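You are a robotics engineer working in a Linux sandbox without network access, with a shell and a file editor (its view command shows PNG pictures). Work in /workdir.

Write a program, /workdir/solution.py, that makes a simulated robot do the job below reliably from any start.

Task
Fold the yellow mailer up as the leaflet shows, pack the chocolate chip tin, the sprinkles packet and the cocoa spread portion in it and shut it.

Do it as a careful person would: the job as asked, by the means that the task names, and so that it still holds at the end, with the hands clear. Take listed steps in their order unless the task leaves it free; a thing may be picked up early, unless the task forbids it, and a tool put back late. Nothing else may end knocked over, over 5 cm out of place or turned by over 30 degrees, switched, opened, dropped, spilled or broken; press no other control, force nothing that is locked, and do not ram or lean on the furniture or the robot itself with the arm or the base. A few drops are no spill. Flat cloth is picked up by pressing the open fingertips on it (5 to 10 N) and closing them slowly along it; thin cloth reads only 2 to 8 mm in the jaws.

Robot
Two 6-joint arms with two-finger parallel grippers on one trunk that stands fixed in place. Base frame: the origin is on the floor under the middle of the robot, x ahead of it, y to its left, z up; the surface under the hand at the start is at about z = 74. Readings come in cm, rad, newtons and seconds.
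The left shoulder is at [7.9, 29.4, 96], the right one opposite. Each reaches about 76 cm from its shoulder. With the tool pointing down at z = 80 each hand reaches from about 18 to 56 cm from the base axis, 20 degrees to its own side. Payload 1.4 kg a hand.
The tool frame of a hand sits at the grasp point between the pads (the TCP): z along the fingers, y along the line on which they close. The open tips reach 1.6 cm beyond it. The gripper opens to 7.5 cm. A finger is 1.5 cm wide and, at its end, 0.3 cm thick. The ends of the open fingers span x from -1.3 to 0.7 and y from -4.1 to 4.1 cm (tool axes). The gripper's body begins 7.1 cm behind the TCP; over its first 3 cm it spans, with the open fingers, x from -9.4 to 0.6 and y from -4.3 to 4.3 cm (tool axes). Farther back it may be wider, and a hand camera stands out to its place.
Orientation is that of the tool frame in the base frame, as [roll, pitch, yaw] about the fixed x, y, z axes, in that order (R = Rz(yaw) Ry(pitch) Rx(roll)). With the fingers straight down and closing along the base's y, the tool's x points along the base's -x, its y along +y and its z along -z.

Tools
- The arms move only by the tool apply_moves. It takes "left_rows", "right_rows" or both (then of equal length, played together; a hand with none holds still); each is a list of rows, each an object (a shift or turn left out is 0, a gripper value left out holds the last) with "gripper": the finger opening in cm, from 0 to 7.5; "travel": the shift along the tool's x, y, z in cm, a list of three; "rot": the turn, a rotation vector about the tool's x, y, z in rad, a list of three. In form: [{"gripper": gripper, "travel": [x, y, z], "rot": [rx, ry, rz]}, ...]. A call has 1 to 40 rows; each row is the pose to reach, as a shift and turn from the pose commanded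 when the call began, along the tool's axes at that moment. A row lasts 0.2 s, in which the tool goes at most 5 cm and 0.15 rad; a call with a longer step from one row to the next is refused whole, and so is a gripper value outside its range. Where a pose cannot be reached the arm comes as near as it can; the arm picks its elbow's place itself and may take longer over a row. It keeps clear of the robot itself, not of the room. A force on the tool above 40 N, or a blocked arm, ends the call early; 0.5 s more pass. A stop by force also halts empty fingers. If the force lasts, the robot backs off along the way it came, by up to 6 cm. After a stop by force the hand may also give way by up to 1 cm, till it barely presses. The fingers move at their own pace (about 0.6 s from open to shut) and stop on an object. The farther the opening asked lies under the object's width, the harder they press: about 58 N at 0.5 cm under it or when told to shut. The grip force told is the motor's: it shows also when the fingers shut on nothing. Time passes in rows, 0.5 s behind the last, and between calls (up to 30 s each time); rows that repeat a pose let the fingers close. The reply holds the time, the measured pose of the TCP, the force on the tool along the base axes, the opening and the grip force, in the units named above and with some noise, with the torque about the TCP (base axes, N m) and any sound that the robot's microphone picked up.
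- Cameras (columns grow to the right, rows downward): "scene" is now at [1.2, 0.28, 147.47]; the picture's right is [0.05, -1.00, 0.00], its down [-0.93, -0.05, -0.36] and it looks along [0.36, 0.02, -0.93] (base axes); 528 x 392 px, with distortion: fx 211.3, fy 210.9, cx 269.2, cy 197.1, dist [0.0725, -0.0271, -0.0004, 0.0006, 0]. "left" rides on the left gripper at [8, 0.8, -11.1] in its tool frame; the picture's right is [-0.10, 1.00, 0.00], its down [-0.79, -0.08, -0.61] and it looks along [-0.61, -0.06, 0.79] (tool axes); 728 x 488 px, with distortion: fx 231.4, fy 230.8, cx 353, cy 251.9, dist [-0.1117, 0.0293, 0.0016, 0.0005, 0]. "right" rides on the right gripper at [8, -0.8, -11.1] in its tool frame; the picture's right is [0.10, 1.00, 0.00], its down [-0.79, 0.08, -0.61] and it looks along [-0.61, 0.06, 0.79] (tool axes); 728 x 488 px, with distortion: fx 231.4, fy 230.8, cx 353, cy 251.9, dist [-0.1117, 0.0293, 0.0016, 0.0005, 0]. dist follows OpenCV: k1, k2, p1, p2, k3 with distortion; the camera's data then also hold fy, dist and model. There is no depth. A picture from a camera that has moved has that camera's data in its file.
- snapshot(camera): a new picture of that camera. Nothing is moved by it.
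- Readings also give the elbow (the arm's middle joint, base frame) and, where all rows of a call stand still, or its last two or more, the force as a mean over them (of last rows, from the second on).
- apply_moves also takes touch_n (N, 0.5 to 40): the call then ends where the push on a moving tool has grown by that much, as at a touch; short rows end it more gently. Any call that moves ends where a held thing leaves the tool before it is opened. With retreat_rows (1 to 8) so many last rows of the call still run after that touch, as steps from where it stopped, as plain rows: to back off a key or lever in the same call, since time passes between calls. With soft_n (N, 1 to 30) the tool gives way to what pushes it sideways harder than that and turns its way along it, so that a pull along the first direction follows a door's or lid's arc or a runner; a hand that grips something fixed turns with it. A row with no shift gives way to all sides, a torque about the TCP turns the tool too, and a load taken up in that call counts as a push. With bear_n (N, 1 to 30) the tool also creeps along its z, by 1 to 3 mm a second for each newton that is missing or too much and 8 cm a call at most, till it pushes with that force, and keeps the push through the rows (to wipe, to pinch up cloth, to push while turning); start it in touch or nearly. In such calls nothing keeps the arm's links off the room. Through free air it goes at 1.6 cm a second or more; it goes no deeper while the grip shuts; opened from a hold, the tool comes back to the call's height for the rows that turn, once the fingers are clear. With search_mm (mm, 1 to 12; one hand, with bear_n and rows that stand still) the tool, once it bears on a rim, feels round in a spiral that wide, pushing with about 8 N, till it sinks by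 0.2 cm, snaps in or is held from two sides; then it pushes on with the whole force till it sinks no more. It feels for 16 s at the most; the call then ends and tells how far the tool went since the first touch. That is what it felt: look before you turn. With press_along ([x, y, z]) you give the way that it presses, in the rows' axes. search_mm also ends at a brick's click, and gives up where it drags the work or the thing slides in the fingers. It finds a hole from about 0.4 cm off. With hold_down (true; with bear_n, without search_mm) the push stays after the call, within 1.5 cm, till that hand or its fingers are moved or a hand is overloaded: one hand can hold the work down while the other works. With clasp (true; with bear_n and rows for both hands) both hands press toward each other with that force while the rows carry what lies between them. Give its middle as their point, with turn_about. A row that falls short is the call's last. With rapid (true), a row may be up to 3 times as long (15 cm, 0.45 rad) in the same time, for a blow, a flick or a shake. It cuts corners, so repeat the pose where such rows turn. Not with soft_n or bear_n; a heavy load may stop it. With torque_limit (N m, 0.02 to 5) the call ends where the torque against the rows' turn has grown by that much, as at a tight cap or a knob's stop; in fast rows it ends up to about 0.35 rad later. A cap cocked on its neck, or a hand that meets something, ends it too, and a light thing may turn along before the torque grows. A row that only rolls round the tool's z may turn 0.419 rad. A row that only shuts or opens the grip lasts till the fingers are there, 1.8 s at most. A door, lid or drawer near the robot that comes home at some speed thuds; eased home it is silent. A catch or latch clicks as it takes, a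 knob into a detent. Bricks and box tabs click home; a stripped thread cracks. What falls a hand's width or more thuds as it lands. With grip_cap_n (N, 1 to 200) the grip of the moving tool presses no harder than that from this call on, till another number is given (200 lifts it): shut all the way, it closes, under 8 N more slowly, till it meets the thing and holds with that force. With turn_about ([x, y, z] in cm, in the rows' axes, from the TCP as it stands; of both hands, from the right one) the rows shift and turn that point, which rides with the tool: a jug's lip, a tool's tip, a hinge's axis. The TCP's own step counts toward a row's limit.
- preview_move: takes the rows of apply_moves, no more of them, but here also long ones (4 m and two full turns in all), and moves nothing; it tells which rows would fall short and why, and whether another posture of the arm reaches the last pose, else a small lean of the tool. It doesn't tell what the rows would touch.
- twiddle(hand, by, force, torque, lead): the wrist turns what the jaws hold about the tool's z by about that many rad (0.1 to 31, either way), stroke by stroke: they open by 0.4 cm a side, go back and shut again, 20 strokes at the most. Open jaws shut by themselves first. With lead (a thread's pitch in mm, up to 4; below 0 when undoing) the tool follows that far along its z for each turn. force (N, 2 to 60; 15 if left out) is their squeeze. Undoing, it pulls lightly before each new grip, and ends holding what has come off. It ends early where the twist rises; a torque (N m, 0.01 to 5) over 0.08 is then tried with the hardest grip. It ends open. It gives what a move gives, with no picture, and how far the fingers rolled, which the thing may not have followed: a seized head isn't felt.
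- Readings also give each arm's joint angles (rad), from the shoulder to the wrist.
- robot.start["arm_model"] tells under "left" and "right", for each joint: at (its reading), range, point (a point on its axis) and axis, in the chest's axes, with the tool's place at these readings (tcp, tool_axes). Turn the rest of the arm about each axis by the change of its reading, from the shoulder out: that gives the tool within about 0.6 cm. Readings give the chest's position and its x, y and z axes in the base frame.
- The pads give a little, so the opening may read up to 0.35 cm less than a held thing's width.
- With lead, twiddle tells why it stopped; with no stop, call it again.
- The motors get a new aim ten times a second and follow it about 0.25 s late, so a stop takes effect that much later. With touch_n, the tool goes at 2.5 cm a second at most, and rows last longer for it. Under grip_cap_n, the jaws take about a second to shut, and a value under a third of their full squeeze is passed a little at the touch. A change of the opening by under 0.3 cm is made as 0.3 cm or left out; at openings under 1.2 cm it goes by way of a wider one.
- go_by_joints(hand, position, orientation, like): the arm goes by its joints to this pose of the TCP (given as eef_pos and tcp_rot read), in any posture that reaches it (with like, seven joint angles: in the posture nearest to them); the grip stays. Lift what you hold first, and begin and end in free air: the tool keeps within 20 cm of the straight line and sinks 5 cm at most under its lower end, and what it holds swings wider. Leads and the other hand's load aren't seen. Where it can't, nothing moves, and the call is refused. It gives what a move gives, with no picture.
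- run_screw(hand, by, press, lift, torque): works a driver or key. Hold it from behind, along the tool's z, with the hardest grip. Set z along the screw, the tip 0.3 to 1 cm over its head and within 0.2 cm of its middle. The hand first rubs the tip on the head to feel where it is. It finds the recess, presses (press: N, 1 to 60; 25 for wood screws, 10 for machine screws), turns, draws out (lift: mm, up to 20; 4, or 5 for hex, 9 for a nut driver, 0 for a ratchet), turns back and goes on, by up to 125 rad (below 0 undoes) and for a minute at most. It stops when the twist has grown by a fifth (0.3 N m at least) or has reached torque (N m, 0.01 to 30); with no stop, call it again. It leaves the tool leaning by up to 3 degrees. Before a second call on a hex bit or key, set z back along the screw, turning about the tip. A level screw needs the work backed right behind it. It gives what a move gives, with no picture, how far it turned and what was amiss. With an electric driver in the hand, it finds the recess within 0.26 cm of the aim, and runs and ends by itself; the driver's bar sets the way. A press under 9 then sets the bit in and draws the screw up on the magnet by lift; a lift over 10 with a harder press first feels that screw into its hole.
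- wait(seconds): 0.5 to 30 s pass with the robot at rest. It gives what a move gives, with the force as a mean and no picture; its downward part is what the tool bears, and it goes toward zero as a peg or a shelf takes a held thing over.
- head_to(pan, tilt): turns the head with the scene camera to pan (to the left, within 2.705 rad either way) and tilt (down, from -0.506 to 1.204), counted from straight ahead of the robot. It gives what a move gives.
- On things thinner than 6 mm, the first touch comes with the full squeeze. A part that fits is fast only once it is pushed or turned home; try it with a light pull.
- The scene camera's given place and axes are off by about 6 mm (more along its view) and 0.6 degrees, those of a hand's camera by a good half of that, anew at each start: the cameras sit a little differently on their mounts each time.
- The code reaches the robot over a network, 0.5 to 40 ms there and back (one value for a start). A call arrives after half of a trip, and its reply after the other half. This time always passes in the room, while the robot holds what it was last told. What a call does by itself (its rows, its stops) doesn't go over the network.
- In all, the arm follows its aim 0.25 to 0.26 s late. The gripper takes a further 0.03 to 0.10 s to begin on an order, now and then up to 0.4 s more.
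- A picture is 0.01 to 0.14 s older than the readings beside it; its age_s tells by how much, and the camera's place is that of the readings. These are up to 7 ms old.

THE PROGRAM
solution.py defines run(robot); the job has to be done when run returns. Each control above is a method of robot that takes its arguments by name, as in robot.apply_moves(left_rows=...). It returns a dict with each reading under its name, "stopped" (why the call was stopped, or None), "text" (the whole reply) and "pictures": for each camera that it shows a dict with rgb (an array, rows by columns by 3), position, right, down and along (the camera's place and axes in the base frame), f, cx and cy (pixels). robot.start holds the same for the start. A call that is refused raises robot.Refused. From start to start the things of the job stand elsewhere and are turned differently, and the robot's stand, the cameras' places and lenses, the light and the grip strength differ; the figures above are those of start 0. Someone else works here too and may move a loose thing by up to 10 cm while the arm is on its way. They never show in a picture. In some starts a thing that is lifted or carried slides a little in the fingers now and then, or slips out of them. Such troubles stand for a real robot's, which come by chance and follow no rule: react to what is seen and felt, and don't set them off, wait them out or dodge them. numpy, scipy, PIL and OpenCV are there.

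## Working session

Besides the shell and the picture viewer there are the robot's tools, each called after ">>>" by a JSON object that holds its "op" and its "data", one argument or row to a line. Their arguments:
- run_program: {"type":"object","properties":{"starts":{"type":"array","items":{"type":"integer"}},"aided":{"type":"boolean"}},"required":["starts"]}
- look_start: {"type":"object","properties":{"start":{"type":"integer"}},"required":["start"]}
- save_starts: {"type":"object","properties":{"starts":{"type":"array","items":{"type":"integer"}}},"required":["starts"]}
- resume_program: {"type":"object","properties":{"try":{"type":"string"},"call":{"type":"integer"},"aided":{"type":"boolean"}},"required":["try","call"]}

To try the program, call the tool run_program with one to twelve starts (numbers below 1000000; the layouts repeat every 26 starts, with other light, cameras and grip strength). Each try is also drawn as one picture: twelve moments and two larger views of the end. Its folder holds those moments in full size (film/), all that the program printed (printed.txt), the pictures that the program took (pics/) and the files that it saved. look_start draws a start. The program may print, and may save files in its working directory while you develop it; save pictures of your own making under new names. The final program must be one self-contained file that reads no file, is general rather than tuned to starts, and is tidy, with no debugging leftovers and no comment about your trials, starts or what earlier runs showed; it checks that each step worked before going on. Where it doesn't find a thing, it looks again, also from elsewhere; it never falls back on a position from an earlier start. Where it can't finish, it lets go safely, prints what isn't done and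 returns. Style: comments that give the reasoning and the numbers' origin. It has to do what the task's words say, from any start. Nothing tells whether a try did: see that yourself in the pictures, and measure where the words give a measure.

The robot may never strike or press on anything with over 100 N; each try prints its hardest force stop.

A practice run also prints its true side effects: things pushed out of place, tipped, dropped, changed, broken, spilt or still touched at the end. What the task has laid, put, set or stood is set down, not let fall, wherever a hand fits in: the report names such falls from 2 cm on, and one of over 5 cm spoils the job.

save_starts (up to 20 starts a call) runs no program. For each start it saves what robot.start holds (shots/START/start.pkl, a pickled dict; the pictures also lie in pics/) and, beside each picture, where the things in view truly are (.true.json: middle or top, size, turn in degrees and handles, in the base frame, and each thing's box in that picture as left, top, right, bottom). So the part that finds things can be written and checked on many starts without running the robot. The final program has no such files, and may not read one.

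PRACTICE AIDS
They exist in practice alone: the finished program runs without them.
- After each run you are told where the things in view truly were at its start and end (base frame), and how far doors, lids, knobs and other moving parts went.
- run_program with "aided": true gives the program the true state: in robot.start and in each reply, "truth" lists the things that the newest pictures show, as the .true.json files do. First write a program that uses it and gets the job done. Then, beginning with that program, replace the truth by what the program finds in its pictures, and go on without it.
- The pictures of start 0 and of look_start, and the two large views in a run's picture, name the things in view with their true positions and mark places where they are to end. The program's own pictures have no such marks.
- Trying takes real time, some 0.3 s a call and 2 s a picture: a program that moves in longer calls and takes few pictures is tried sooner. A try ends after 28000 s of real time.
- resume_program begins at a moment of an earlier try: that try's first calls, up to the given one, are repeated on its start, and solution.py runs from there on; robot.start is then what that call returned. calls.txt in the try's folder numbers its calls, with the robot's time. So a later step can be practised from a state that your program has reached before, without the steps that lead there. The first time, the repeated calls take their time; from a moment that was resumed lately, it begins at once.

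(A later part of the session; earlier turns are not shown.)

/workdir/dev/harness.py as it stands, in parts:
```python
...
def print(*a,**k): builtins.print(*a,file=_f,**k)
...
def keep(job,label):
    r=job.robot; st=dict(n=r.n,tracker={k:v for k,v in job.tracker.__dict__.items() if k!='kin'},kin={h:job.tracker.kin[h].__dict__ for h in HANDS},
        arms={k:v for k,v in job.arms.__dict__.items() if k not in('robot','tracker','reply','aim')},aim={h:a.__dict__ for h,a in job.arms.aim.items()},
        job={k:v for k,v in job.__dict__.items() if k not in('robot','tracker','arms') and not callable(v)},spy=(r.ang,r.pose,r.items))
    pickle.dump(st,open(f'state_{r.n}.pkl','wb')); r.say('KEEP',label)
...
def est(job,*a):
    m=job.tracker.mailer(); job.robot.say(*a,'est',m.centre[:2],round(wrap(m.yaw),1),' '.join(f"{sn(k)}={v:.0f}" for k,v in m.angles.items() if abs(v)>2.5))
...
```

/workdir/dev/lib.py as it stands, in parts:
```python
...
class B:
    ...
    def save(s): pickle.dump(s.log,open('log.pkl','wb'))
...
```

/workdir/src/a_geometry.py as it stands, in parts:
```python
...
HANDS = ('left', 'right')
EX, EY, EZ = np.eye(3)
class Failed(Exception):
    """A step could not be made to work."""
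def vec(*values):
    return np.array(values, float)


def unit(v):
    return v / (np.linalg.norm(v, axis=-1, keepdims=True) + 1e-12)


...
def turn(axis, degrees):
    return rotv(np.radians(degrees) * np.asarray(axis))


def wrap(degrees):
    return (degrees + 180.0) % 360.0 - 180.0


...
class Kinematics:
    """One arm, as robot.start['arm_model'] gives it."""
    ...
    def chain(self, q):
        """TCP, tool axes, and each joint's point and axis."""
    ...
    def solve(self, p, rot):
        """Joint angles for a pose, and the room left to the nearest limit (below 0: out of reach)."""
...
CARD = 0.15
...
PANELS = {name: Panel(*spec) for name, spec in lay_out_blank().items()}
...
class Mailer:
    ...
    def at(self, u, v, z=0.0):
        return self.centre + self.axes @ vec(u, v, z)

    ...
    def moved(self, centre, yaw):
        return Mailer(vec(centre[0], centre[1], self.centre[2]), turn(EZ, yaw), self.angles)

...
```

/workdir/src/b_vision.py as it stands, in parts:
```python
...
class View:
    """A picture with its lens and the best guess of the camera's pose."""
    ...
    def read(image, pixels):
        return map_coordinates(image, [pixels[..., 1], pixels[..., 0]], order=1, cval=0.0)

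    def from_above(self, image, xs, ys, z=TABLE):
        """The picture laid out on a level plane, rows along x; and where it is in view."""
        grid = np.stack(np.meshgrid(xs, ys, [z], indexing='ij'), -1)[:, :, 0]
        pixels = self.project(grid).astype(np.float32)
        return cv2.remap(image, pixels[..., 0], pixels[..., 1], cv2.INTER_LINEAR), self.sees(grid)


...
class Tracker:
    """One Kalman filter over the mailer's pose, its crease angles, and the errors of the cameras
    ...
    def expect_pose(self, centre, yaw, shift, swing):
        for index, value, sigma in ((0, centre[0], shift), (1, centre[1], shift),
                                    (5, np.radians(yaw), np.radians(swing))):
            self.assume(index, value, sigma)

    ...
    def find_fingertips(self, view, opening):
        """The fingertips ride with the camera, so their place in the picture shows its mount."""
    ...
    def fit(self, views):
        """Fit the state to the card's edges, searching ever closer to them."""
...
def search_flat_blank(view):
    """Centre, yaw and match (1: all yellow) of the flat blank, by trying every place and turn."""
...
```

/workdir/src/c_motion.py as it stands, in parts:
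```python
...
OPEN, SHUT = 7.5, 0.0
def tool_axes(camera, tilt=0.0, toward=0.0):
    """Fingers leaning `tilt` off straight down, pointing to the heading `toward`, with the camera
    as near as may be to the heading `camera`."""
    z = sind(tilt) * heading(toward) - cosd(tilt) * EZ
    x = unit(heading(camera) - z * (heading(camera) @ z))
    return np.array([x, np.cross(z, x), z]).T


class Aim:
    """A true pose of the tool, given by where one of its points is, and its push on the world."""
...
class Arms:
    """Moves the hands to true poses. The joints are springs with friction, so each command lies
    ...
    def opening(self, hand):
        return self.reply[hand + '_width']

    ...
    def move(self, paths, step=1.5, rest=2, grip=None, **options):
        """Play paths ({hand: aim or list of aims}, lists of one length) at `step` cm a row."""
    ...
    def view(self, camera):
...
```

```bash
cd /workdir; cat dev/harness.py dev/build.sh dev/o.sh dev/x1.py dev/x2.py dev/x3.py; python3 - <<'E'
import pickle,collections
g=pickle.load(open('runs/020_start14/guard.pkl','rb'))
c=collections.Counter(str(x[0].get('text'))[:150] for x in g)
for k,v in c.most_common(12): print(v,k)
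E
```

```text
# ---- dev harness
import pickle,base64,builtins,traceback,time
np.set_printoptions(precision=2,suppress=True,linewidth=200)
_f=open('out.txt','w',buffering=1)
def print(*a,**k): builtins.print(*a,file=_f,**k)
SH={'right front ear':('front ear',1),'left front ear':('front ear',-1),'right back ear':('back ear',1),'left back ear':('back ear',-1),'front wall':'front','back wall':'back','right outer wall':('outer',1),'left outer wall':('outer',-1),'right wall top':('rim',1),'left wall top':('rim',-1),'right inner wall':('inner',1),'left inner wall':('inner',-1),'lid':'lid','tuck flap':'flap','right lid wing':('wing',1),'left lid wing':('wing',-1)}
def sn(k): return k if isinstance(k,str) else {'front ear':'fe','back ear':'be','outer':'o','rim':'t','inner':'i','wing':'w'}[k[0]]+'-+'[k[1]>0]
class Spy:
    def __init__(s,robot): s._r=robot; s.start=robot.start; s.n=0; s.log=[]; s.Refused=robot.Refused; s.ang={}; s.fresh=set(); s.pose=None; s.items={}; s.note(robot.start); s.job=None; s.last=robot.start
    def note(s,r):
        if r.get('truth'): s.fresh=set()
        for t in r.get('truth') or []:
            if t['name']=='yellow mailer': s.pose=(t['centre'],t['yaw'],t['tilt'])
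            elif t['name'][14:] in SH and 'now' in t: s.ang[SH[t['name'][14:]]]=t['now']; s.fresh.add(SH[t['name'][14:]])
            elif 'centre' in t: s.items[t['name']]=t
    def __getattr__(s,name):
        def call(**k):
            r=getattr(s._r,name)(**k); s.n+=1; s.note(r)
            extra=[l for l in r.get('text','').split('\n') if l and not l.startswith(('t:','left_','right_','left j','right j','chest','head'))]
            if name in('apply_moves','go_by_joints') and (extra or r['stopped']): print('   !',s.n,r['stopped'],extra)
            if name=='snapshot' and s.job:
                T=s.job.tracker; c=k['camera']; A=s.job.arms
                s.log.append(dict(n=s.n,camera=c,joints=None if c=='scene' else (A.joints(c),A.aim[c].force),x=T.x.copy(),cov=T.cov.copy(),ang=dict(s.ang),fresh=set(s.fresh),pose=s.pose,items=dict(s.items),hands={h:(A.actual(h).p,A.actual(h).axes,A.opening(h)) for h in HANDS}))
            if 't' in r: s.last=r
            return r
        return call
    def say(s,*a):
        print(f"#{s.n} t{s.last['t']:.0f}",*a,'|',s.pose,' '.join(f"{sn(k)}={v:.0f}"+('' if k in s.fresh else '?') for k,v in s.ang.items() if abs(v)>1.5))
def keep(job,label):
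    r=job.robot; st=dict(n=r.n,tracker={k:v for k,v in job.tracker.__dict__.items() if k!='kin'},kin={h:job.tracker.kin[h].__dict__ for h in HANDS},
        arms={k:v for k,v in job.arms.__dict__.items() if k not in('robot','tracker','reply','aim')},aim={h:a.__dict__ for h,a in job.arms.aim.items()},
        job={k:v for k,v in job.__dict__.items() if k not in('robot','tracker','arms') and not callable(v)},spy=(r.ang,r.pose,r.items))
    pickle.dump(st,open(f'state_{r.n}.pkl','wb')); r.say('KEEP',label)
def begin(robot):
    r=Spy(robot)
    if not RESUME: job=Job(r); r.job=job; return job
    st=pickle.loads(base64.b64decode(RESUME)); r.n=st['n']; r.ang,r.pose,r.items=st['spy']; r.note(robot.start)
    def mk(c,d): o=c.__new__(c); o.__dict__.update(d); return o
    T=mk(Tracker,st['tracker']); T.kin={h:mk(Kinematics,d) for h,d in st['kin'].items()}
    A=mk(Arms,st['arms']); A.robot,A.tracker,A.reply=r,T,robot.start; A.aim={h:mk(Aim,d) for h,d in st['aim'].items()}
    job=mk(Job,st['job']); job.robot,job.tracker,job.arms=r,T,A; r.job=job; return job
def use_truth(job,pose=False):
    r=job.robot
    for k in r.fresh: job.tracker.expect_angle(k,r.ang[k],.5)
    if pose: job.tracker.expect_pose(r.pose[0],r.pose[1],.5,1)
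def est(job,*a):
    m=job.tracker.mailer(); job.robot.say(*a,'est',m.centre[:2],round(wrap(m.yaw),1),' '.join(f"{sn(k)}={v:.0f}" for k,v in m.angles.items() if abs(v)>2.5))
def tipat(job,h):
    m=job.tracker.mailer(); a=job.arms.actual(h)
    return f"{h[0]} uvz {(a.tip-m.centre)@m.axes} err {a.tip-job.arms.aim[h].tip} F {np.round(job.arms.reply[h+'_wrist_force']).astype(int)} w {job.arms.opening(h)}"
def run(robot):
    job=begin(robot)
    try: trial(job)
    except Exception: print(traceback.format_exc()[-900:])
    job.robot.say('end'); pickle.dump(job.robot.log,open('log.pkl','wb'))
#!/bin/sh
# dev/build.sh dev/xN.py [RUNPREFIX CALL]
cd /workdir; cat src/*.py dev/harness.py $1 > solution.py
if [ -n "$2" ]; then echo "RESUME='$(base64 -w0 runs/$2*/state_$3.pkl)'" >> solution.py; else echo "RESUME=None" >> solution.py; fi
python3 -c "import ast;ast.parse(open('solution.py').read())"
#!/bin/sh
cd /workdir; for d in $(ls -d runs/* | tail -${1:-1}); do echo "== $d"; cat $d/out.txt; done
def trial(job):
    A,T,r=job.arms,job.tracker,job.robot
    job.stand_by(*HANDS)
    v=A.view('scene'); m,c,yaw=search_flat_blank(v); T.expect_pose(c,yaw,1.5,3); T.fit([v]); est(job,'scene')
    for h in HANDS:
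        s=SIDE[h]
        for p,R in ((vec(40,12*s,88),tool_axes(180)),(vec(44,8*s,81),tool_axes(90*s,35,-45*s))):
            A.swing({h:Aim(p,R)},grip={h:OPEN}); print(tipat(job,h)); v=A.view(h); print(T.find_fingertips(v,A.opening(h)),T.fit([v])); A.settle(h); print(r.n,tipat(job,h))
        job.stand_by(h)
    keep(job,'calibrated')
    # drag test
    h='left'
    for uv,F,dyaw,dp in(((-3,0),8,-30,vec(-3,8,0)),((0,3),14,30,vec(0,0,0)),((-12.5,0),8,20,vec(0,0,0))):
        m=job.mailer; p=m.at(*uv,.08); R=tool_axes(180-dyaw/2)
        A.swing({h:Aim(p+4*EZ,R)}); job.look(h); p=job.mailer.at(*uv,.08); m=job.mailer
        A.move({h:[Aim(p+EZ*.5,R),Aim(p,R,force=-F*EZ)]},step=1); print(tipat(job,h))
        path=[Aim(p+dp*t,turn(EZ,dyaw*t)@R,force=-F*EZ) for t in np.linspace(0,1,8)[1:]]
        A.move({h:path}); print(tipat(job,h))
        c=p+dp+turn(EZ,dyaw)@(m.centre-p); r.say('want',c,m.yaw+dyaw)
        A.move({h:[A.aim[h].pushing((0,0,0)),A.aim[h].shifted(4*EZ)]}); T.expect_pose(c,m.yaw+dyaw,1.5,6); job.look(h,'scene'); est(job)
    keep(job,'dragged')
def refind(job,*hands):
    A,T=job.arms,job.tracker
    job.stand_by(*hands); v=A.view('scene'); m,c,yaw=search_flat_blank(v); T.expect_pose(c,yaw,1.5,3); T.fit([v]); est(job,round(m,2))
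def trial(job):
    A,T,r=job.arms,job.tracker,job.robot
    h='left'
    for uv,F,dp,w,R in(((-3,0),4,vec(0,-8,0),OPEN,tool_axes(180)),((-8,0),10,vec(0,8,0),OPEN,tool_axes(180)),((-3,0),6,vec(0,-7,0),SHUT,tool_axes(180,35,-70))):
        p=job.mailer.at(*uv,.08)
        A.swing({h:Aim(p+3*EZ,R)},grip={h:w}); job.look(h); p=job.mailer.at(*uv,.08); m=job.mailer
        A.move({h:[Aim(p+EZ*.5,R),Aim(p,R,force=-F*EZ)]},step=1); print(tipat(job,h))
        f=F*(.5*unit(dp)-EZ)
        A.move({h:[Aim(p+dp*.1,R,force=f),Aim(p+dp,R,force=f)]}); print(tipat(job,h)); r.say('want',m.centre+dp)
        A.move({h:[A.aim[h].pushing((0,0,0)),A.aim[h].shifted(4*EZ)]}); refind(job,h)
    for F,rad,dyaw in((5,13,30),(8,18,-30)):
        m=job.mailer; c=m.at(0,0,.08); P={h:m.at(-rad*SIDE[h],0,.08) for h in HANDS}; R={h:tool_axes(180,35,-50*SIDE[h]) for h in HANDS}
        A.swing({h:Aim(P[h]+3*EZ,R[h]) for h in HANDS},grip={h:SHUT for h in HANDS})
        A.move({h:[Aim(P[h]+.5*EZ,R[h]),Aim(P[h],R[h],force=-F*EZ)] for h in HANDS},step=1)
        A.move({h:[Aim(c+turn(EZ,dyaw*t)@(P[h]-c),R[h],force=F*(.5*np.sign(dyaw)*unit(np.cross(EZ,turn(EZ,dyaw*t)@(P[h]-c)))-EZ)) for t in np.linspace(0,1,8)[1:]] for h in HANDS})
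        for h in HANDS: print(tipat(job,h))
        r.say('want',c,m.yaw+dyaw)
        A.move({h:[A.aim[h].pushing((0,0,0)),A.aim[h].shifted(4*EZ)] for h in HANDS}); refind(job,*HANDS)
def trial(job):
    A,T,r=job.arms,job.tracker,job.robot
    rng=np.random.default_rng(1); out=[]
    for i in range(160):
        if i%40==0: A.swing({h:Aim(vec(40,24*SIDE[h],88),tool_axes(180)) for h in HANDS},grip={h:(OPEN if i>=120 else SHUT) for h in HANDS})
        while 1:
            R={h:tool_axes(180+SIDE[h]*rng.uniform(-110,20),rng.uniform(0,55),-SIDE[h]*rng.uniform(0,110)) for h in HANDS}
            c=vec(rng.uniform(36,48),rng.uniform(-5,5),86); d=vec(rng.uniform(-8,8),0,rng.uniform(-3,3))
            P={h:[Aim(c+SIDE[h]*(d/2+EY*y),R[h]) for y in np.linspace(14,-1,26)] for h in HANDS}
            if all(min(T.kin[h].solve(a.p,a.axes)[1] for a in P[h][::5])>.1 for h in HANDS): break
        rows={}
        for h in HANDS:
            p0,R0=A.command[h]; rows[h+'_rows']=[dict(travel=((a.p-p0)@R0).tolist(),rot=logr(R0.T@a.axes).tolist()) for a in P[h]]
        try: t=r.preview_move(**rows)
        except r.Refused as e: print('refused',e); continue
        t={k:v for k,v in t.items() if k!='pictures'}
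        if i<3: print({k:v for k,v in t.items() if not k.startswith(('left','right','chest','head','truth'))})
        out.append((t,{h:[(a.p,a.axes) for a in P[h]] for h in HANDS},i>=120))
    pickle.dump(out,open('guard.pkl','wb'))
124 every row is in reach
3 left hand would fall short: row 21 (row 21: the arm would meet the other arm; short by 0.5 cm and 0.0 rad; another posture of the arm reaches the last
2 left hand would fall short: row 20 (row 20: the arm would meet the other arm; short by 0.5 cm and 0.0 rad; another posture of the arm reaches the last
2 left hand would fall short: row 19 (row 19: the arm would meet the other arm; short by 0.5 cm and 0.0 rad; another posture of the arm reaches the last
2 left hand would fall short: row 16 (row 16: the arm would meet the other arm; short by 0.4 cm and 0.0 rad; another posture of the arm reaches the last
2 left hand would fall short: row 9 (row 9: the arm would meet the other arm; short by 0.4 cm and 0.0 rad; another posture of the arm reaches the last p
1 right hand would fall short: row 15 (row 15: the arm would meet the other arm; short by 0.6 cm and 0.0 rad; another posture of the arm reaches the las
1 right hand would fall short: row 17 (row 17: the arm would meet the other arm; short by 0.6 cm and 0.0 rad; another posture of the arm reaches the las
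1 left hand would fall short: row 26 (row 26: the arm would meet the other arm; short by 0.5 cm and 0.0 rad; another posture of the arm reaches the last
1 right hand would fall short: row 11 (row 11: the arm would meet the other arm; short by 0.5 cm and 0.0 rad; another posture of the arm reaches the las
1 left hand would fall short: row 13 (row 13: the arm would meet the other arm; short by 0.5 cm and 0.0 rad; another posture of the arm reaches the last
1 left hand would fall short: row 18 (row 18: the arm would meet the other arm; short by 0.5 cm and 0.0 rad; another posture of the arm reaches the last
```

```bash
cd /workdir; cat > dev/guard_an.py <<'E'
import pickle,re,sys
exec(open('src/a_geometry.py').read())
np.set_printoptions(precision=1,suppress=True,linewidth=200)
g=pickle.load(open('runs/020_start14/guard.pkl','rb'))
st=pickle.load(open('shots/14/start.pkl','rb'))
K={h:Kinematics(st,h) for h in HANDS}
for i,(t,P,op) in enumerate(g):
    m=re.findall(r'(left|right) hand would fall short: row (\d+)',t['text'])
    if not m: continue
    h,row=m[0][0],int(m[0][1])-1
    print(i,m,P[h][row][0],P['left' if h=='right' else 'right'][row][0],'z',P[h][row][1][:,2],op)
print(g[0][0].keys())
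E
python3 dev/guard_an.py
```

```text
6 [('right', '15')] [37.9 -4.5 86.9] [36.2  7.1 88.3] z [ 0.2  0.2 -1. ] False
7 [('right', '17')] [38.3 -5.4 87.4] [41.8  3.6 87.5] z [ 0.6  0.2 -0.8] False
12 [('left', '26')] [37.9  4.6 88.5] [42.6  5.  86. ] z [ 0.3 -0.8 -0.6] False
18 [('right', '11')] [ 37.3 -12.2  87.1] [40.8  4.  88. ] z [ 0.2  0.1 -1. ] False
19 [('left', '13')] [34.   2.6 87.3] [ 38.4 -11.1  87.9] z [ 0. -0. -1.] False
20 [('left', '18')] [38.2  9.1 86.6] [33.9  0.8 87.6] z [ 0.6 -0.4 -0.7] False
28 [('left', '15')] [38.1 10.5 88.3] [35.4 -1.4 86.4] z [ 0.6 -0.2 -0.8] False
32 [('right', '20')] [38.7 -4.  88.6] [39.   2.  86.5] z [ 0.2  0.2 -1. ] False
35 [('left', '21')] [48.8  4.9 88.2] [45.9  0.2 86.9] z [ 0.3 -0.2 -0.9] False
36 [('left', '18')] [34.3  0.8 87.6] [37.7 -7.5 87.5] z [ 0.3 -0.2 -0.9] False
38 [('left', '22')] [45.9  4.1 87.5] [46.9  0.2 87.4] z [ 0.1 -0.3 -1. ] False
39 [('left', '20')] [41.4  2.8 87.7] [43.4 -3.1 86.9] z [ 0.7 -0.2 -0.7] False
46 [('left', '21')] [38.7 -0.1 88.5] [36.5 -4.4 86.2] z [ 0.4 -0.  -0.9] False
49 [('left', '20')] [40.1  6.4 86.6] [37.1  0.3 88.4] z [ 0.3 -0.2 -0.9] False
62 [('left', '19')] [39.7  5.7 87.2] [47.1 -1.8 87.2] z [ 0.3 -0.6 -0.7] False
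64 [('right', '14')] [ 40.6 -11.1  88.9] [39.8  1.4 86.2] z [ 0.2  0.1 -1. ] False
65 [('left', '16')] [42.7  9.4 87. ] [37.  -1.3 88.1] z [ 0.2 -0.1 -1. ] False
69 [('right', '16')] [39.3 -7.2 88.9] [43.8  3.4 86.2] z [ 0.2  0.2 -0.9] False
71 [('left', '24')] [40.2  1.9 86.6] [44.5  0.2 88.1] z [-0.  -0.7 -0.7] False
77 [('left', '15')] [46.4  7.4 87.4] [39.1 -4.3 87.3] z [ 0.7 -0.3 -0.6] False
78 [('right', '12')] [40.6 -4.1 88. ] [37.9 10.8 86.3] z [ 0.6  0.2 -0.8] False
81 [('left', '21')] [33.8 -1.9 86.6] [40.4 -7.  88.2] z [ 0.  -0.5 -0.9] False
87 [('right', '16')] [47.4 -2.5 87.9] [40.4  8.  87.2] z [ 0.2  0.3 -0.9] False
101 [('left', '19')] [41.1  5.9 86. ] [44.1 -1.4 89. ] z [ 0.4 -0.3 -0.9] False
112 [('left', '10')] [43.9  4.3 87.7] [ 43.5 -13.1  86.7] z [ 0.6 -0.2 -0.8] False
114 [('left', '18')] [42.5  0.7 86.4] [49.8 -7.7 88.6] z [ 0.1 -0.3 -1. ] False
119 [('left', '16')] [39.5  0.7 88.6] [35.2 -9.9 86.4] z [ 0.2 -0.5 -0.8] False
121 [('left', '16')] [44.1  6.5 86.8] [38.1 -4.1 88.2] z [ 0.3 -0.4 -0.9] True
126 [('left', '24')] [42.1  2.2 88.9] [44.9  0.6 85.8] z [ 0.5 -0.1 -0.9] True
134 [('left', '9')] [35.7 10.4 87.4] [40.5 -7.9 87.4] z [ 0. -0. -1.] True
138 [('left', '16')] [44.1  5.  88.5] [43.6 -5.6 86.5] z [ 0.3 -0.3 -0.9] True
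140 [('left', '20')] [38.3  4.5 86.6] [34.9 -1.9 88.4] z [ 0.1 -0.3 -0.9] True
144 [('left', '20')] [41.5  7.7 88. ] [33.9  1.4 86.8] z [ 0.2 -0.6 -0.8] True
145 [('left', '25')] [38.2 -5.  86.5] [37.5 -5.4 88.2] z [ 0.3 -0.1 -0.9] True
148 [('left', '21')] [33.5  3.1 87.5] [40.3 -1.9 87.4] z [-0.1 -0.2 -1. ] True
155 [('left', '9')] [40.3 12.1 88.8] [46.9 -6.4 86.2] z [ 0.1 -0.1 -1. ] True
dict_keys(['stopped', 'text', 'every row is in reach'])
```

```bash
cd /workdir; cat > dev/body.py <<'E'
# rough solid model of a hand as points (tool frame) + wrist/forearm spheres; dev only
def _box(x0,x1,y0,y1,z0,z1,d=1.0):
    g=np.stack(np.meshgrid(*[np.linspace(a,b,max(2,int((b-a)/d)+2)) for a,b in((x0,x1),(y0,y1),(z0,z1))],indexing='ij'),-1)
    m=np.ones(g.shape[:3],bool); m[1:-1,1:-1,1:-1]=False; return g[m]
def hand_parts(hand,w):
    P={}
    for s in(1,-1):
        pts=[]
        for z in np.arange(1.6,-6.1,-.4):
            x0=np.interp(-z,[-1.6,.4,6],[-.4,-2,-8.5]); th=np.interp(-z,[-1.6,.4,6],[.3,.7,2.5])
            for x in np.linspace(x0,.6,max(2,int((.6-x0)/.8)+2)):
                pts+=[(x,s*w/2,z),(x,s*(w/2+th),z)]
        P['f'+'-+'[s>0]]=np.array(pts)
    h=max(4.3,w/2+2.5); P['plate']=_box(-9.4,.7,-h,h,-9,-6)
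    P['motor']=np.array([(-4.4+2.9*np.cos(a),2.9*np.sin(a),z) for a in np.linspace(0,6.28,12) for z in np.arange(-20,-8.9,1.2)])
    sy=.8 if hand=='left' else -.8
    P['cam']=np.r_[_box(7.8,10.2,sy-1.2,sy+1.2,-13.5,-11.1),[(x,sy,-12.3) for x in np.arange(-1,8,1.)]]
    return P
def body(kin,hand,p,R,w):
    P={k:p+v@R.T for k,v in hand_parts(hand,w).items()}
    q,_=kin.solve(p,R); _,_,pts,ax=kin.chain(q); wr=p+R@kin.wrist_in_tool
    def cyl(a,b,r):
        d=unit(b-a); e=unit(np.cross(d,[.3,.5,.8])); f=np.cross(d,e)
        return np.array([a+(b-a)*t+r*(e*np.cos(u)+f*np.sin(u)) for t in np.linspace(0,1,int(np.linalg.norm(b-a)/1.5)+2) for u in np.linspace(0,6.28,10)])
    s=np.sign((pts[3]-wr)@ax[4]); P['j5']=cyl(wr,wr+s*ax[4]*9,3); P['j4']=cyl(pts[3]-3*ax[3],pts[3]+3*ax[3],3); P['fore']=cyl(pts[2],pts[3],2.5)
    return P
def gap(A,B,skip=()):
    from scipy.spatial import cKDTree
    best=(99,None,None)
    for kb,b in B.items():
        if kb[0:2] in skip: continue
        t=cKDTree(b)
        for ka,a in A.items():
            if ka[0:2] in skip: continue
            d=t.query(a)[0].min()
            if d<best[0]: best=(round(d,1),ka,kb)
    return best
def card_gap(B,m,panels=None):
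    out={}
    for name,panel in PANELS.items():
        if panels and name not in panels: continue
        o,R=m.frames[name]
        for k,pts in B.items():
            l=(pts-o)@R; out_=np.maximum((l@panel.normals.T-panel.offsets).max(1),0); d=np.hypot(out_,l[:,2]).min()
            out[k,name]=d
    return out
E
cat > dev/guard_an.py <<'E'
import pickle,re,sys
exec(open('src/a_geometry.py').read()); exec(open('dev/body.py').read())
g=pickle.load(open('runs/020_start14/guard.pkl','rb'))
st=pickle.load(open('shots/14/start.pkl','rb'))
K={h:Kinematics(st,h) for h in HANDS}
hit=[];free=[]
for i,(t,P,op) in enumerate(g):
    m=re.findall(r'(left|right) hand would fall short: row (\d+)',t['text']); w=7.5*op
    f=lambda r,skip=():gap(*[body(K[h],h,*P[h][r],w) for h in HANDS],skip=skip)
    if m:
        r=int(m[0][1])-1; h=m[0][0]; o='left' if h=='right' else 'right'
        rest=(vec(40,24*(1 if o=='left' else -1),89.6),np.diag([-1.,1,-1]))
        hit.append((f(r),gap(body(K[h],h,*P[h][r],w),body(K[o],o,*rest,w))))
    elif len(free)<25: free.append(min(f(r) for r in (17,21,25)))
for h in hit[:36]: print(h)
print([f[0] for f in free])
E
python3 dev/guard_an.py | sed 's/np.float64//g'
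```

```text
(((0.2), 'plate', 'plate'), ((15.3), 'plate', 'plate'))
(((0.1), 'plate', 'f-'), ((20.7), 'plate', 'plate'))
(((0.1), 'f+', 'f+'), ((22.7), 'plate', 'plate'))
(((0.1), 'plate', 'plate'), ((24.1), 'plate', 'plate'))
(((0.6), 'plate', 'plate'), ((13.2), 'j5', 'plate'))
(((0.1), 'plate', 'plate'), ((23.1), 'plate', 'plate'))
(((0.1), 'f-', 'plate'), ((22.3), 'plate', 'plate'))
(((0.1), 'plate', 'f+'), ((18.8), 'plate', 'plate'))
(((0.2), 'plate', 'plate'), ((20.1), 'plate', 'plate'))
(((0.1), 'plate', 'plate'), ((18.1), 'j5', 'plate'))
(((0.1), 'f-', 'f-'), ((15.8), 'plate', 'plate'))
(((0.1), 'plate', 'plate'), ((14.0), 'plate', 'plate'))
(((0.1), 'plate', 'plate'), ((13.4), 'j5', 'j5'))
(((0.1), 'plate', 'f-'), ((23.0), 'plate', 'plate'))
(((0.1), 'f+', 'plate'), ((21.9), 'plate', 'plate'))
(((1.8), 'plate', 'plate'), ((23.5), 'plate', 'plate'))
(((0.3), 'plate', 'plate'), ((19.9), 'plate', 'plate'))
(((0.4), 'plate', 'plate'), ((24.2), 'plate', 'plate'))
(((0.1), 'f-', 'f+'), ((21.8), 'plate', 'plate'))
(((0.7), 'plate', 'plate'), ((23.5), 'plate', 'plate'))
(((0.1), 'plate', 'plate'), ((16.0), 'plate', 'plate'))
(((0.1), 'plate', 'plate'), ((13.2), 'plate', 'plate'))
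(((0.2), 'plate', 'plate'), ((14.9), 'plate', 'plate'))
(((0.1), 'f+', 'f+'), ((17.4), 'plate', 'plate'))
(((0.5), 'plate', 'plate'), ((15.2), 'plate', 'plate'))
(((0.2), 'plate', 'plate'), ((12.3), 'plate', 'plate'))
(((0.1), 'f+', 'motor'), ((14.5), 'plate', 'plate'))
(((0.2), 'plate', 'plate'), ((16.3), 'plate', 'plate'))
(((0.1), 'plate', 'plate'), ((9.8), 'plate', 'plate'))
(((0.1), 'plate', 'plate'), ((16.9), 'j5', 'plate'))
(((0.2), 'plate', 'motor'), ((15.5), 'plate', 'plate'))
(((0.1), 'plate', 'f+'), ((14.4), 'plate', 'plate'))
(((0.1), 'plate', 'plate'), ((21.0), 'plate', 'plate'))
(((0.1), 'plate', 'f+'), ((7.0), 'f-', 'f+'))
(((0.1), 'f-', 'f+'), ((14.9), 'plate', 'plate'))
(((1.5), 'plate', 'plate'), ((20.8), 'plate', 'plate'))
[(0.2), (0.1), (0.7), (0.0), (0.1), (0.1), (0.1), (0.1), (0.0), (0.1), (0.2), (0.2), (0.1), (5.7), (0.1), (0.1), (0.2), (0.0), (0.1), (0.1), (0.1), (0.0), (0.1), (0.1), (0.1)]
```

```bash
cd /workdir
python3 - <<'E'
import json,glob,numpy as np
from PIL import Image
ims=[]
for s in range(26):
    f=glob.glob(f'shots/{s}/pics/*scene*.true.json')[0]; t=json.load(open(f))
    t=t if isinstance(t,list) else t.get('things',t)
    o=[]
    for x in t:
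        if 'centre' in x and x['name'] in('yellow mailer',): o.insert(0,f"{np.round(x['centre'][:2]).astype(int)} yaw {x['yaw']:.0f}")
        elif 'centre' in x and not x['name'].startswith('yellow'): o.append(x['name'].split()[0][:4]+str(np.round(x['centre'][:2]).astype(int)))
    print(s,*o)
    ims.append(np.array(Image.open(f.replace('.true.json','.png')).convert('RGB'))[60:340,60:480])
rows=[np.hstack([ims[i] for i in r]) for r in ((0,1,2,3),(4,6,9,11),(14,17,20,23))]
Image.fromarray(np.vstack(rows)).save('v/a.png')
E
```

```text
0 [48 10] yaw -168 choc[ 39 -18] spri[ 64 -23] coco[53 41]
1 [51  5] yaw 4 choc[ 41 -24] spri[ 59 -29] coco[33 36] hand[ 61 -56] red[ 61 -56]
2 [42 -4] yaw -89 choc[ 38 -34] spri[ 56 -26] coco[39 35]
3 [47  5] yaw -162 choc[ 40 -23] spri[ 68 -21] coco[44 29]
4 [43  2] yaw -93 choc[ 49 -20] spri[ 42 -30] coco[40 35]
5 [ 45 -12] yaw -130 choc[ 40 -37] spri[ 47 -47] coco[57 28]
6 [46 19] yaw -93 choc[ 41 -18] spri[53 -9] coco[55 50]
7 [45 14] yaw -119 choc[ 36 -18] spri[ 33 -10] coco[44 37]
8 [39 11] yaw -107 choc[ 45 -18] spri[ 64 -25] coco[43 41]
9 [54  5] yaw 39 choc[ 65 -13] spri[ 48 -22] coco[62 30]
10 [39 -6] yaw -126 choc[ 63 -35] spri[ 50 -41] coco[43 20]
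11 [45 17] yaw -149 choc[ 45 -16] spri[36 -6] coco[45 42]
12 [43 13] yaw -99 choc[ 36 -16] spri[ 46 -22] coco[44 45]
13 [48 -6] yaw 22 choc[ 39 -34] spri[ 61 -26] coco[37 42]
14 [41  7] yaw -93 choc[ 47 -21] spri[ 64 -26] coco[66 34]
15 [37  1] yaw -66 choc[ 47 -28] spri[ 57 -20] coco[56 27]
16 [42 21] yaw 95 choc[ 43 -26] spri[ 32 -20] coco[37 50]
17 [ 43 -14] yaw -95 choc[ 68 -26] spri[ 57 -28] coco[46 23]
18 [54 12] yaw 111 choc[ 40 -13] spri[ 49 -13] coco[39 40]
19 [49  8] yaw 84 choc[ 48 -49] spri[ 43 -27] coco[45 40] spac[39 66] spac[39 74] medi[51 72] spac[39 81] hand[ 66 -66] red[ 66 -66]
20 [ 48 -21] yaw -28 choc[ 45 -37] spri[ 41 -46] coco[38 11]
21 [57 15] yaw 120 choc[ 51 -30] spri[ 66 -20] coco[50 45]
22 [46 -6] yaw -72 choc[ 41 -35] spri[ 52 -34] coco[56 24]
23 [49  9] yaw 161 choc[ 47 -37] spri[ 57 -26] coco[49 41] spac[34 71] spac[34 78] medi[46 77]
24 [45 12] yaw 69 choc[ 44 -27] spri[57 -4] coco[42 39]
25 [47 -7] yaw -121 choc[ 48 -47] spri[ 46 -35] coco[49 25]
```

View /workdir/v/a.png

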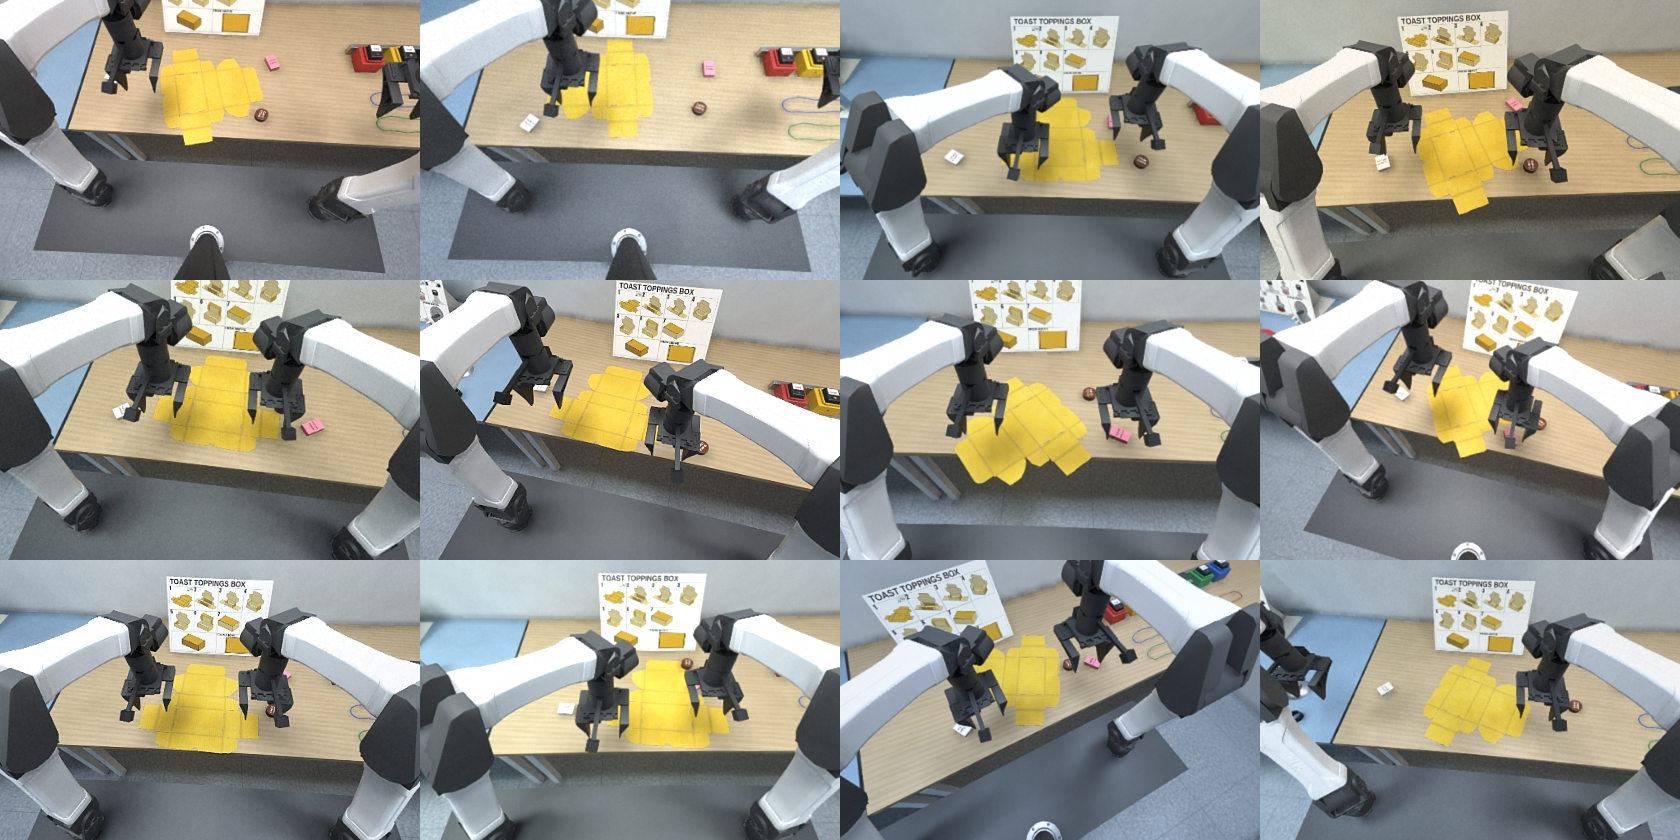

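```bash
cd /workdir; cat >> src/b_vision.py <<'E'


def find_table_edge(view):
    """The near edge as (x at y = 0, slope): the line where dim floor gives way to bright wood."""
    xs, ys = np.arange(15, 52, 0.2), np.arange(-40, 40.1, 1.0)
    colour, seen = view.from_above(view.rgb.astype(np.float32), xs, ys)
    light, warm = colour.max(2), colour[..., 0] - colour[..., 2]
    rise = np.clip(light[6:] - light[:-6], 0, 120) * (warm[6:] > 12) * (warm[6:] < 110) * seen[:-6]
    rise = cv2.blur(rise.astype(np.float32), (1, 3))
    best = (0, None, None)
    for slope in np.arange(-0.15, 0.151, 0.005):
        rows = np.arange(len(rise))[:, None] + slope * ys / 0.2
        score = map_coordinates(rise, [rows, np.indices(rows.shape)[1]], order=1).mean(1)
        if score.max() > best[0]:
            best = (score.max(), xs[score.argmax() + 3], slope)
    return best[1:] if best[0] > 20 else None
E
cat > dev/off.py <<'E'
import pickle,glob,json
for f in ('a_geometry','b_vision'): exec(open(f'src/{f}.py').read())
np.set_printoptions(precision=2,suppress=True,linewidth=200)
def shot(s):
    st=pickle.load(open(f'shots/{s}/start.pkl','rb')); t=json.load(open(glob.glob(f'shots/{s}/pics/*scene*.true.json')[0]))
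    return st,(t if isinstance(t,list) else t.get('things',t))
E
python3 - <<'E'
exec(open('/workdir/dev/off.py').read())
o=[]
for s in range(40):
    st,t=shot(s); e=find_table_edge(View('scene',st['pictures']['scene'])); o.append(f"{s}:{e[0]:.1f}/{e[1]:.2f}" if e else f'{s}:None')
print(' '.join(o))
E
```

```text
0:30.0/0.01 1:25.2/-0.00 2:24.4/0.01 3:29.4/0.01 4:25.2/0.02 5:29.0/0.00 6:35.4/0.00 7:24.8/0.01 8:25.6/0.00 9:40.0/0.01 10:24.0/0.01 11:30.6/0.00 12:28.6/0.00 13:29.6/0.01 14:29.2/0.00 15:24.4/-0.02 16:24.4/0.01 17:29.8/0.01 18:29.8/0.00 19:29.8/0.01 20:25.2/0.00 21:29.6/0.01 22:31.2/-0.01 23:24.6/-0.00 24:25.0/0.02 25:30.4/-0.00 26:29.4/0.01 27:26.4/0.00 28:24.4/0.00 29:29.6/-0.00 30:24.6/0.00 31:29.4/0.00 32:35.4/0.00 33:24.8/0.00 34:25.4/-0.01 35:40.2/0.00 36:24.4/0.01 37:29.4/0.01 38:29.2/0.00 39:30.0/0.00
```

```bash
cd /workdir
cat > src/e_job.py <<'E'


# ---------------------------------------------------------------- the job
SIDE = {'left': 1, 'right': -1}
OTHER = {'left': 'right', 'right': 'left'}
BALANCE = vec(0, 5, 0)      # about the flat blank's centre of mass
SURFACE = CARD / 2


def pad(side, opening, up=0.0):
    """A point on one finger's pad, this far up from its tip, in tool axes."""
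    return vec(0.1, side * opening / 2, 1.6 - up)


class Job:
    def __init__(self, robot):
        self.robot, self.tracker = robot, Tracker(robot.start)
        self.arms = Arms(robot, self.tracker)
        self.edge = None

    @property
    def mailer(self):
        return self.tracker.mailer()

    def look(self, *cameras):
        views = [self.arms.view(camera) for camera in cameras]
        self.tracker.fit(views)
        return views

    def stand_by(self, *hands):
        """Hands up and aside, out of the head camera's view of the work."""
        self.arms.swing({hand: Aim(vec(33, 38 * SIDE[hand], 95), tool_axes(180)) for hand in hands})

    def find_blank(self):
        self.stand_by(*HANDS)
        view = self.arms.view('scene')
        match, centre, yaw = search_flat_blank(view)
        self.tracker.expect_pose(centre, yaw, 1.5, 3)
        self.tracker.fit([view])
        return view

    def calibrate(self):
        self.find_blank()
        for hand, side in SIDE.items():
            for aim in (Aim(vec(40, 12 * side, 88), tool_axes(180)),
                        Aim(vec(44, 8 * side, 81), tool_axes(90 * side, 35, -45 * side))):
                self.arms.swing({hand: aim}, grip={hand: OPEN})
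                view = self.arms.view(hand)
                self.tracker.find_fingertips(view, self.arms.opening(hand))
                self.tracker.fit([view])
            self.stand_by(hand)
        self.edge = find_table_edge(self.look('scene')[0])[0]

    # ------------------------------------------------------------ sliding the blank
    def plan_slide(self, mailer, centre, yaw):
        """Two fingertip tracks that slide the blank as far toward a pose as the arms allow."""
        spots = np.array([(u, v, 0) for u in range(-20, 21, 2) for v in range(-10, 27, 2)], float)
        spots = spots[np.any([(spots @ panel.normals.T <= panel.offsets - 1.2).all(1)
                              for panel in PANELS.values()], 0)] + SURFACE * EZ
        swing, begin = wrap(yaw - mailer.yaw), mailer.at(*BALANCE)
        shift = mailer.moved(centre, yaw).at(*BALANCE) - begin
        axes = {hand: tool_axes(180, 35, -45 * SIDE[hand]) for hand in HANDS}
        for share in (1, 0.7, 0.5, 0.35, 0.25, 0.15):
            if abs(swing) * share > 70:
                continue
            tracks = np.stack([begin + t * shift + (spots - BALANCE) @ turn(EZ, mailer.yaw + t * swing).T
                               for t in np.linspace(0, share, 9)], 1)
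            on_table = tracks[..., 0].min(1) > self.edge + 2.5
            usable = {hand: np.array([ok and self.arms.room(hand, [Aim(p, axes[hand]) for p in track[::4]]) > 0.15
                                      for ok, track in zip(on_table, tracks)]) for hand in HANDS}
            # A wide pair has the leverage to turn the card against the table's friction.
            apart = tracks[:, None] - tracks[None]
            lever = np.minimum(np.linalg.norm(apart[:, :, 0], axis=-1), 26)
            room = np.minimum(apart[..., 1].min(2), 22)
            off = np.linalg.norm((spots[:, None] + spots[None]) / 2 - BALANCE, axis=-1)
            score = np.where(np.outer(usable['left'], usable['right']) & (lever > 18) & (room > 14),
                             lever + room - 0.2 * off, 0)
            if score.any():
                pair = np.unravel_index(score.argmax(), score.shape)
                return {hand: (tracks[i], axes[hand]) for hand, i in zip(HANDS, pair)}
        raise Failed('the blank is out of reach')

    def slide(self, centre, yaw):
        """Press two shut fingertips on the card and move them with it: they grip it better than
        the table does. Each leads by half its push, to overcome the table's friction."""
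        plan, press = self.plan_slide(self.mailer, centre, yaw), 6.0
        self.arms.swing({hand: Aim(track[0] + 4 * EZ, axes) for hand, (track, axes) in plan.items()},
                        grip=dict.fromkeys(HANDS, SHUT))
        paths = {}
        for hand, (track, axes) in plan.items():
            lead = 0.5 * unit(track[-1] - track[0] if np.linalg.norm(track[-1] - track[0]) < 3
                              else np.gradient(track, axis=0)) * np.ones((len(track), 1))
            paths[hand] = ([Aim(track[0] + 0.5 * EZ, axes), Aim(track[0], axes, force=-press * EZ)]
                           + [Aim(p, axes, force=press * (d - EZ)) for p, d in zip(track[1:], lead[1:])]
                           + [Aim(track[-1], axes, force=-press * EZ), Aim(track[-1], axes),
                              Aim(track[-1] + 3 * EZ, axes)])
        self.arms.move(paths, rest=0)

    def bring_blank(self, centre, yaw, within=(1.0, 3.0), twist=5):
        """Slide the flat blank to a pose, turning it near the table's edge, away from the leaflet."""
        for _ in range(10):
            mailer = self.mailer
            swing = wrap(yaw - mailer.yaw)
            if (abs(mailer.centre[:2] - centre[:2]) < within).all() and abs(swing) < twist:
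                return
            hub = vec(max(self.edge + 12, 41), centre[1], 0)
            if abs(swing) > 25:
                far = np.linalg.norm((mailer.at(*BALANCE) - hub)[:2]) > 8
                step = mailer.yaw + (0 if far else swing - 10 * np.sign(swing))
                self.slide(hub - turn(EZ, step) @ BALANCE, step)
            else:
                self.slide(centre, yaw)
            self.find_blank()
        raise Failed('the blank would not slide into place')
E
cat > dev/x4.py <<'E'
def trial(job):
    A,T,r=job.arms,job.tracker,job.robot
    job.calibrate(); est(job,'cal edge',job.edge)
    fb=job.find_blank
    def f(): v=fb(); est(job); return v
    job.find_blank=f
    x=min(job.edge-2.2,25)+28.08
    job.bring_blank(vec(x,0,0),90,(.7,3)); keep(job,'O2')
E
sh dev/build.sh dev/x4.py
```

```text
(no output)
```

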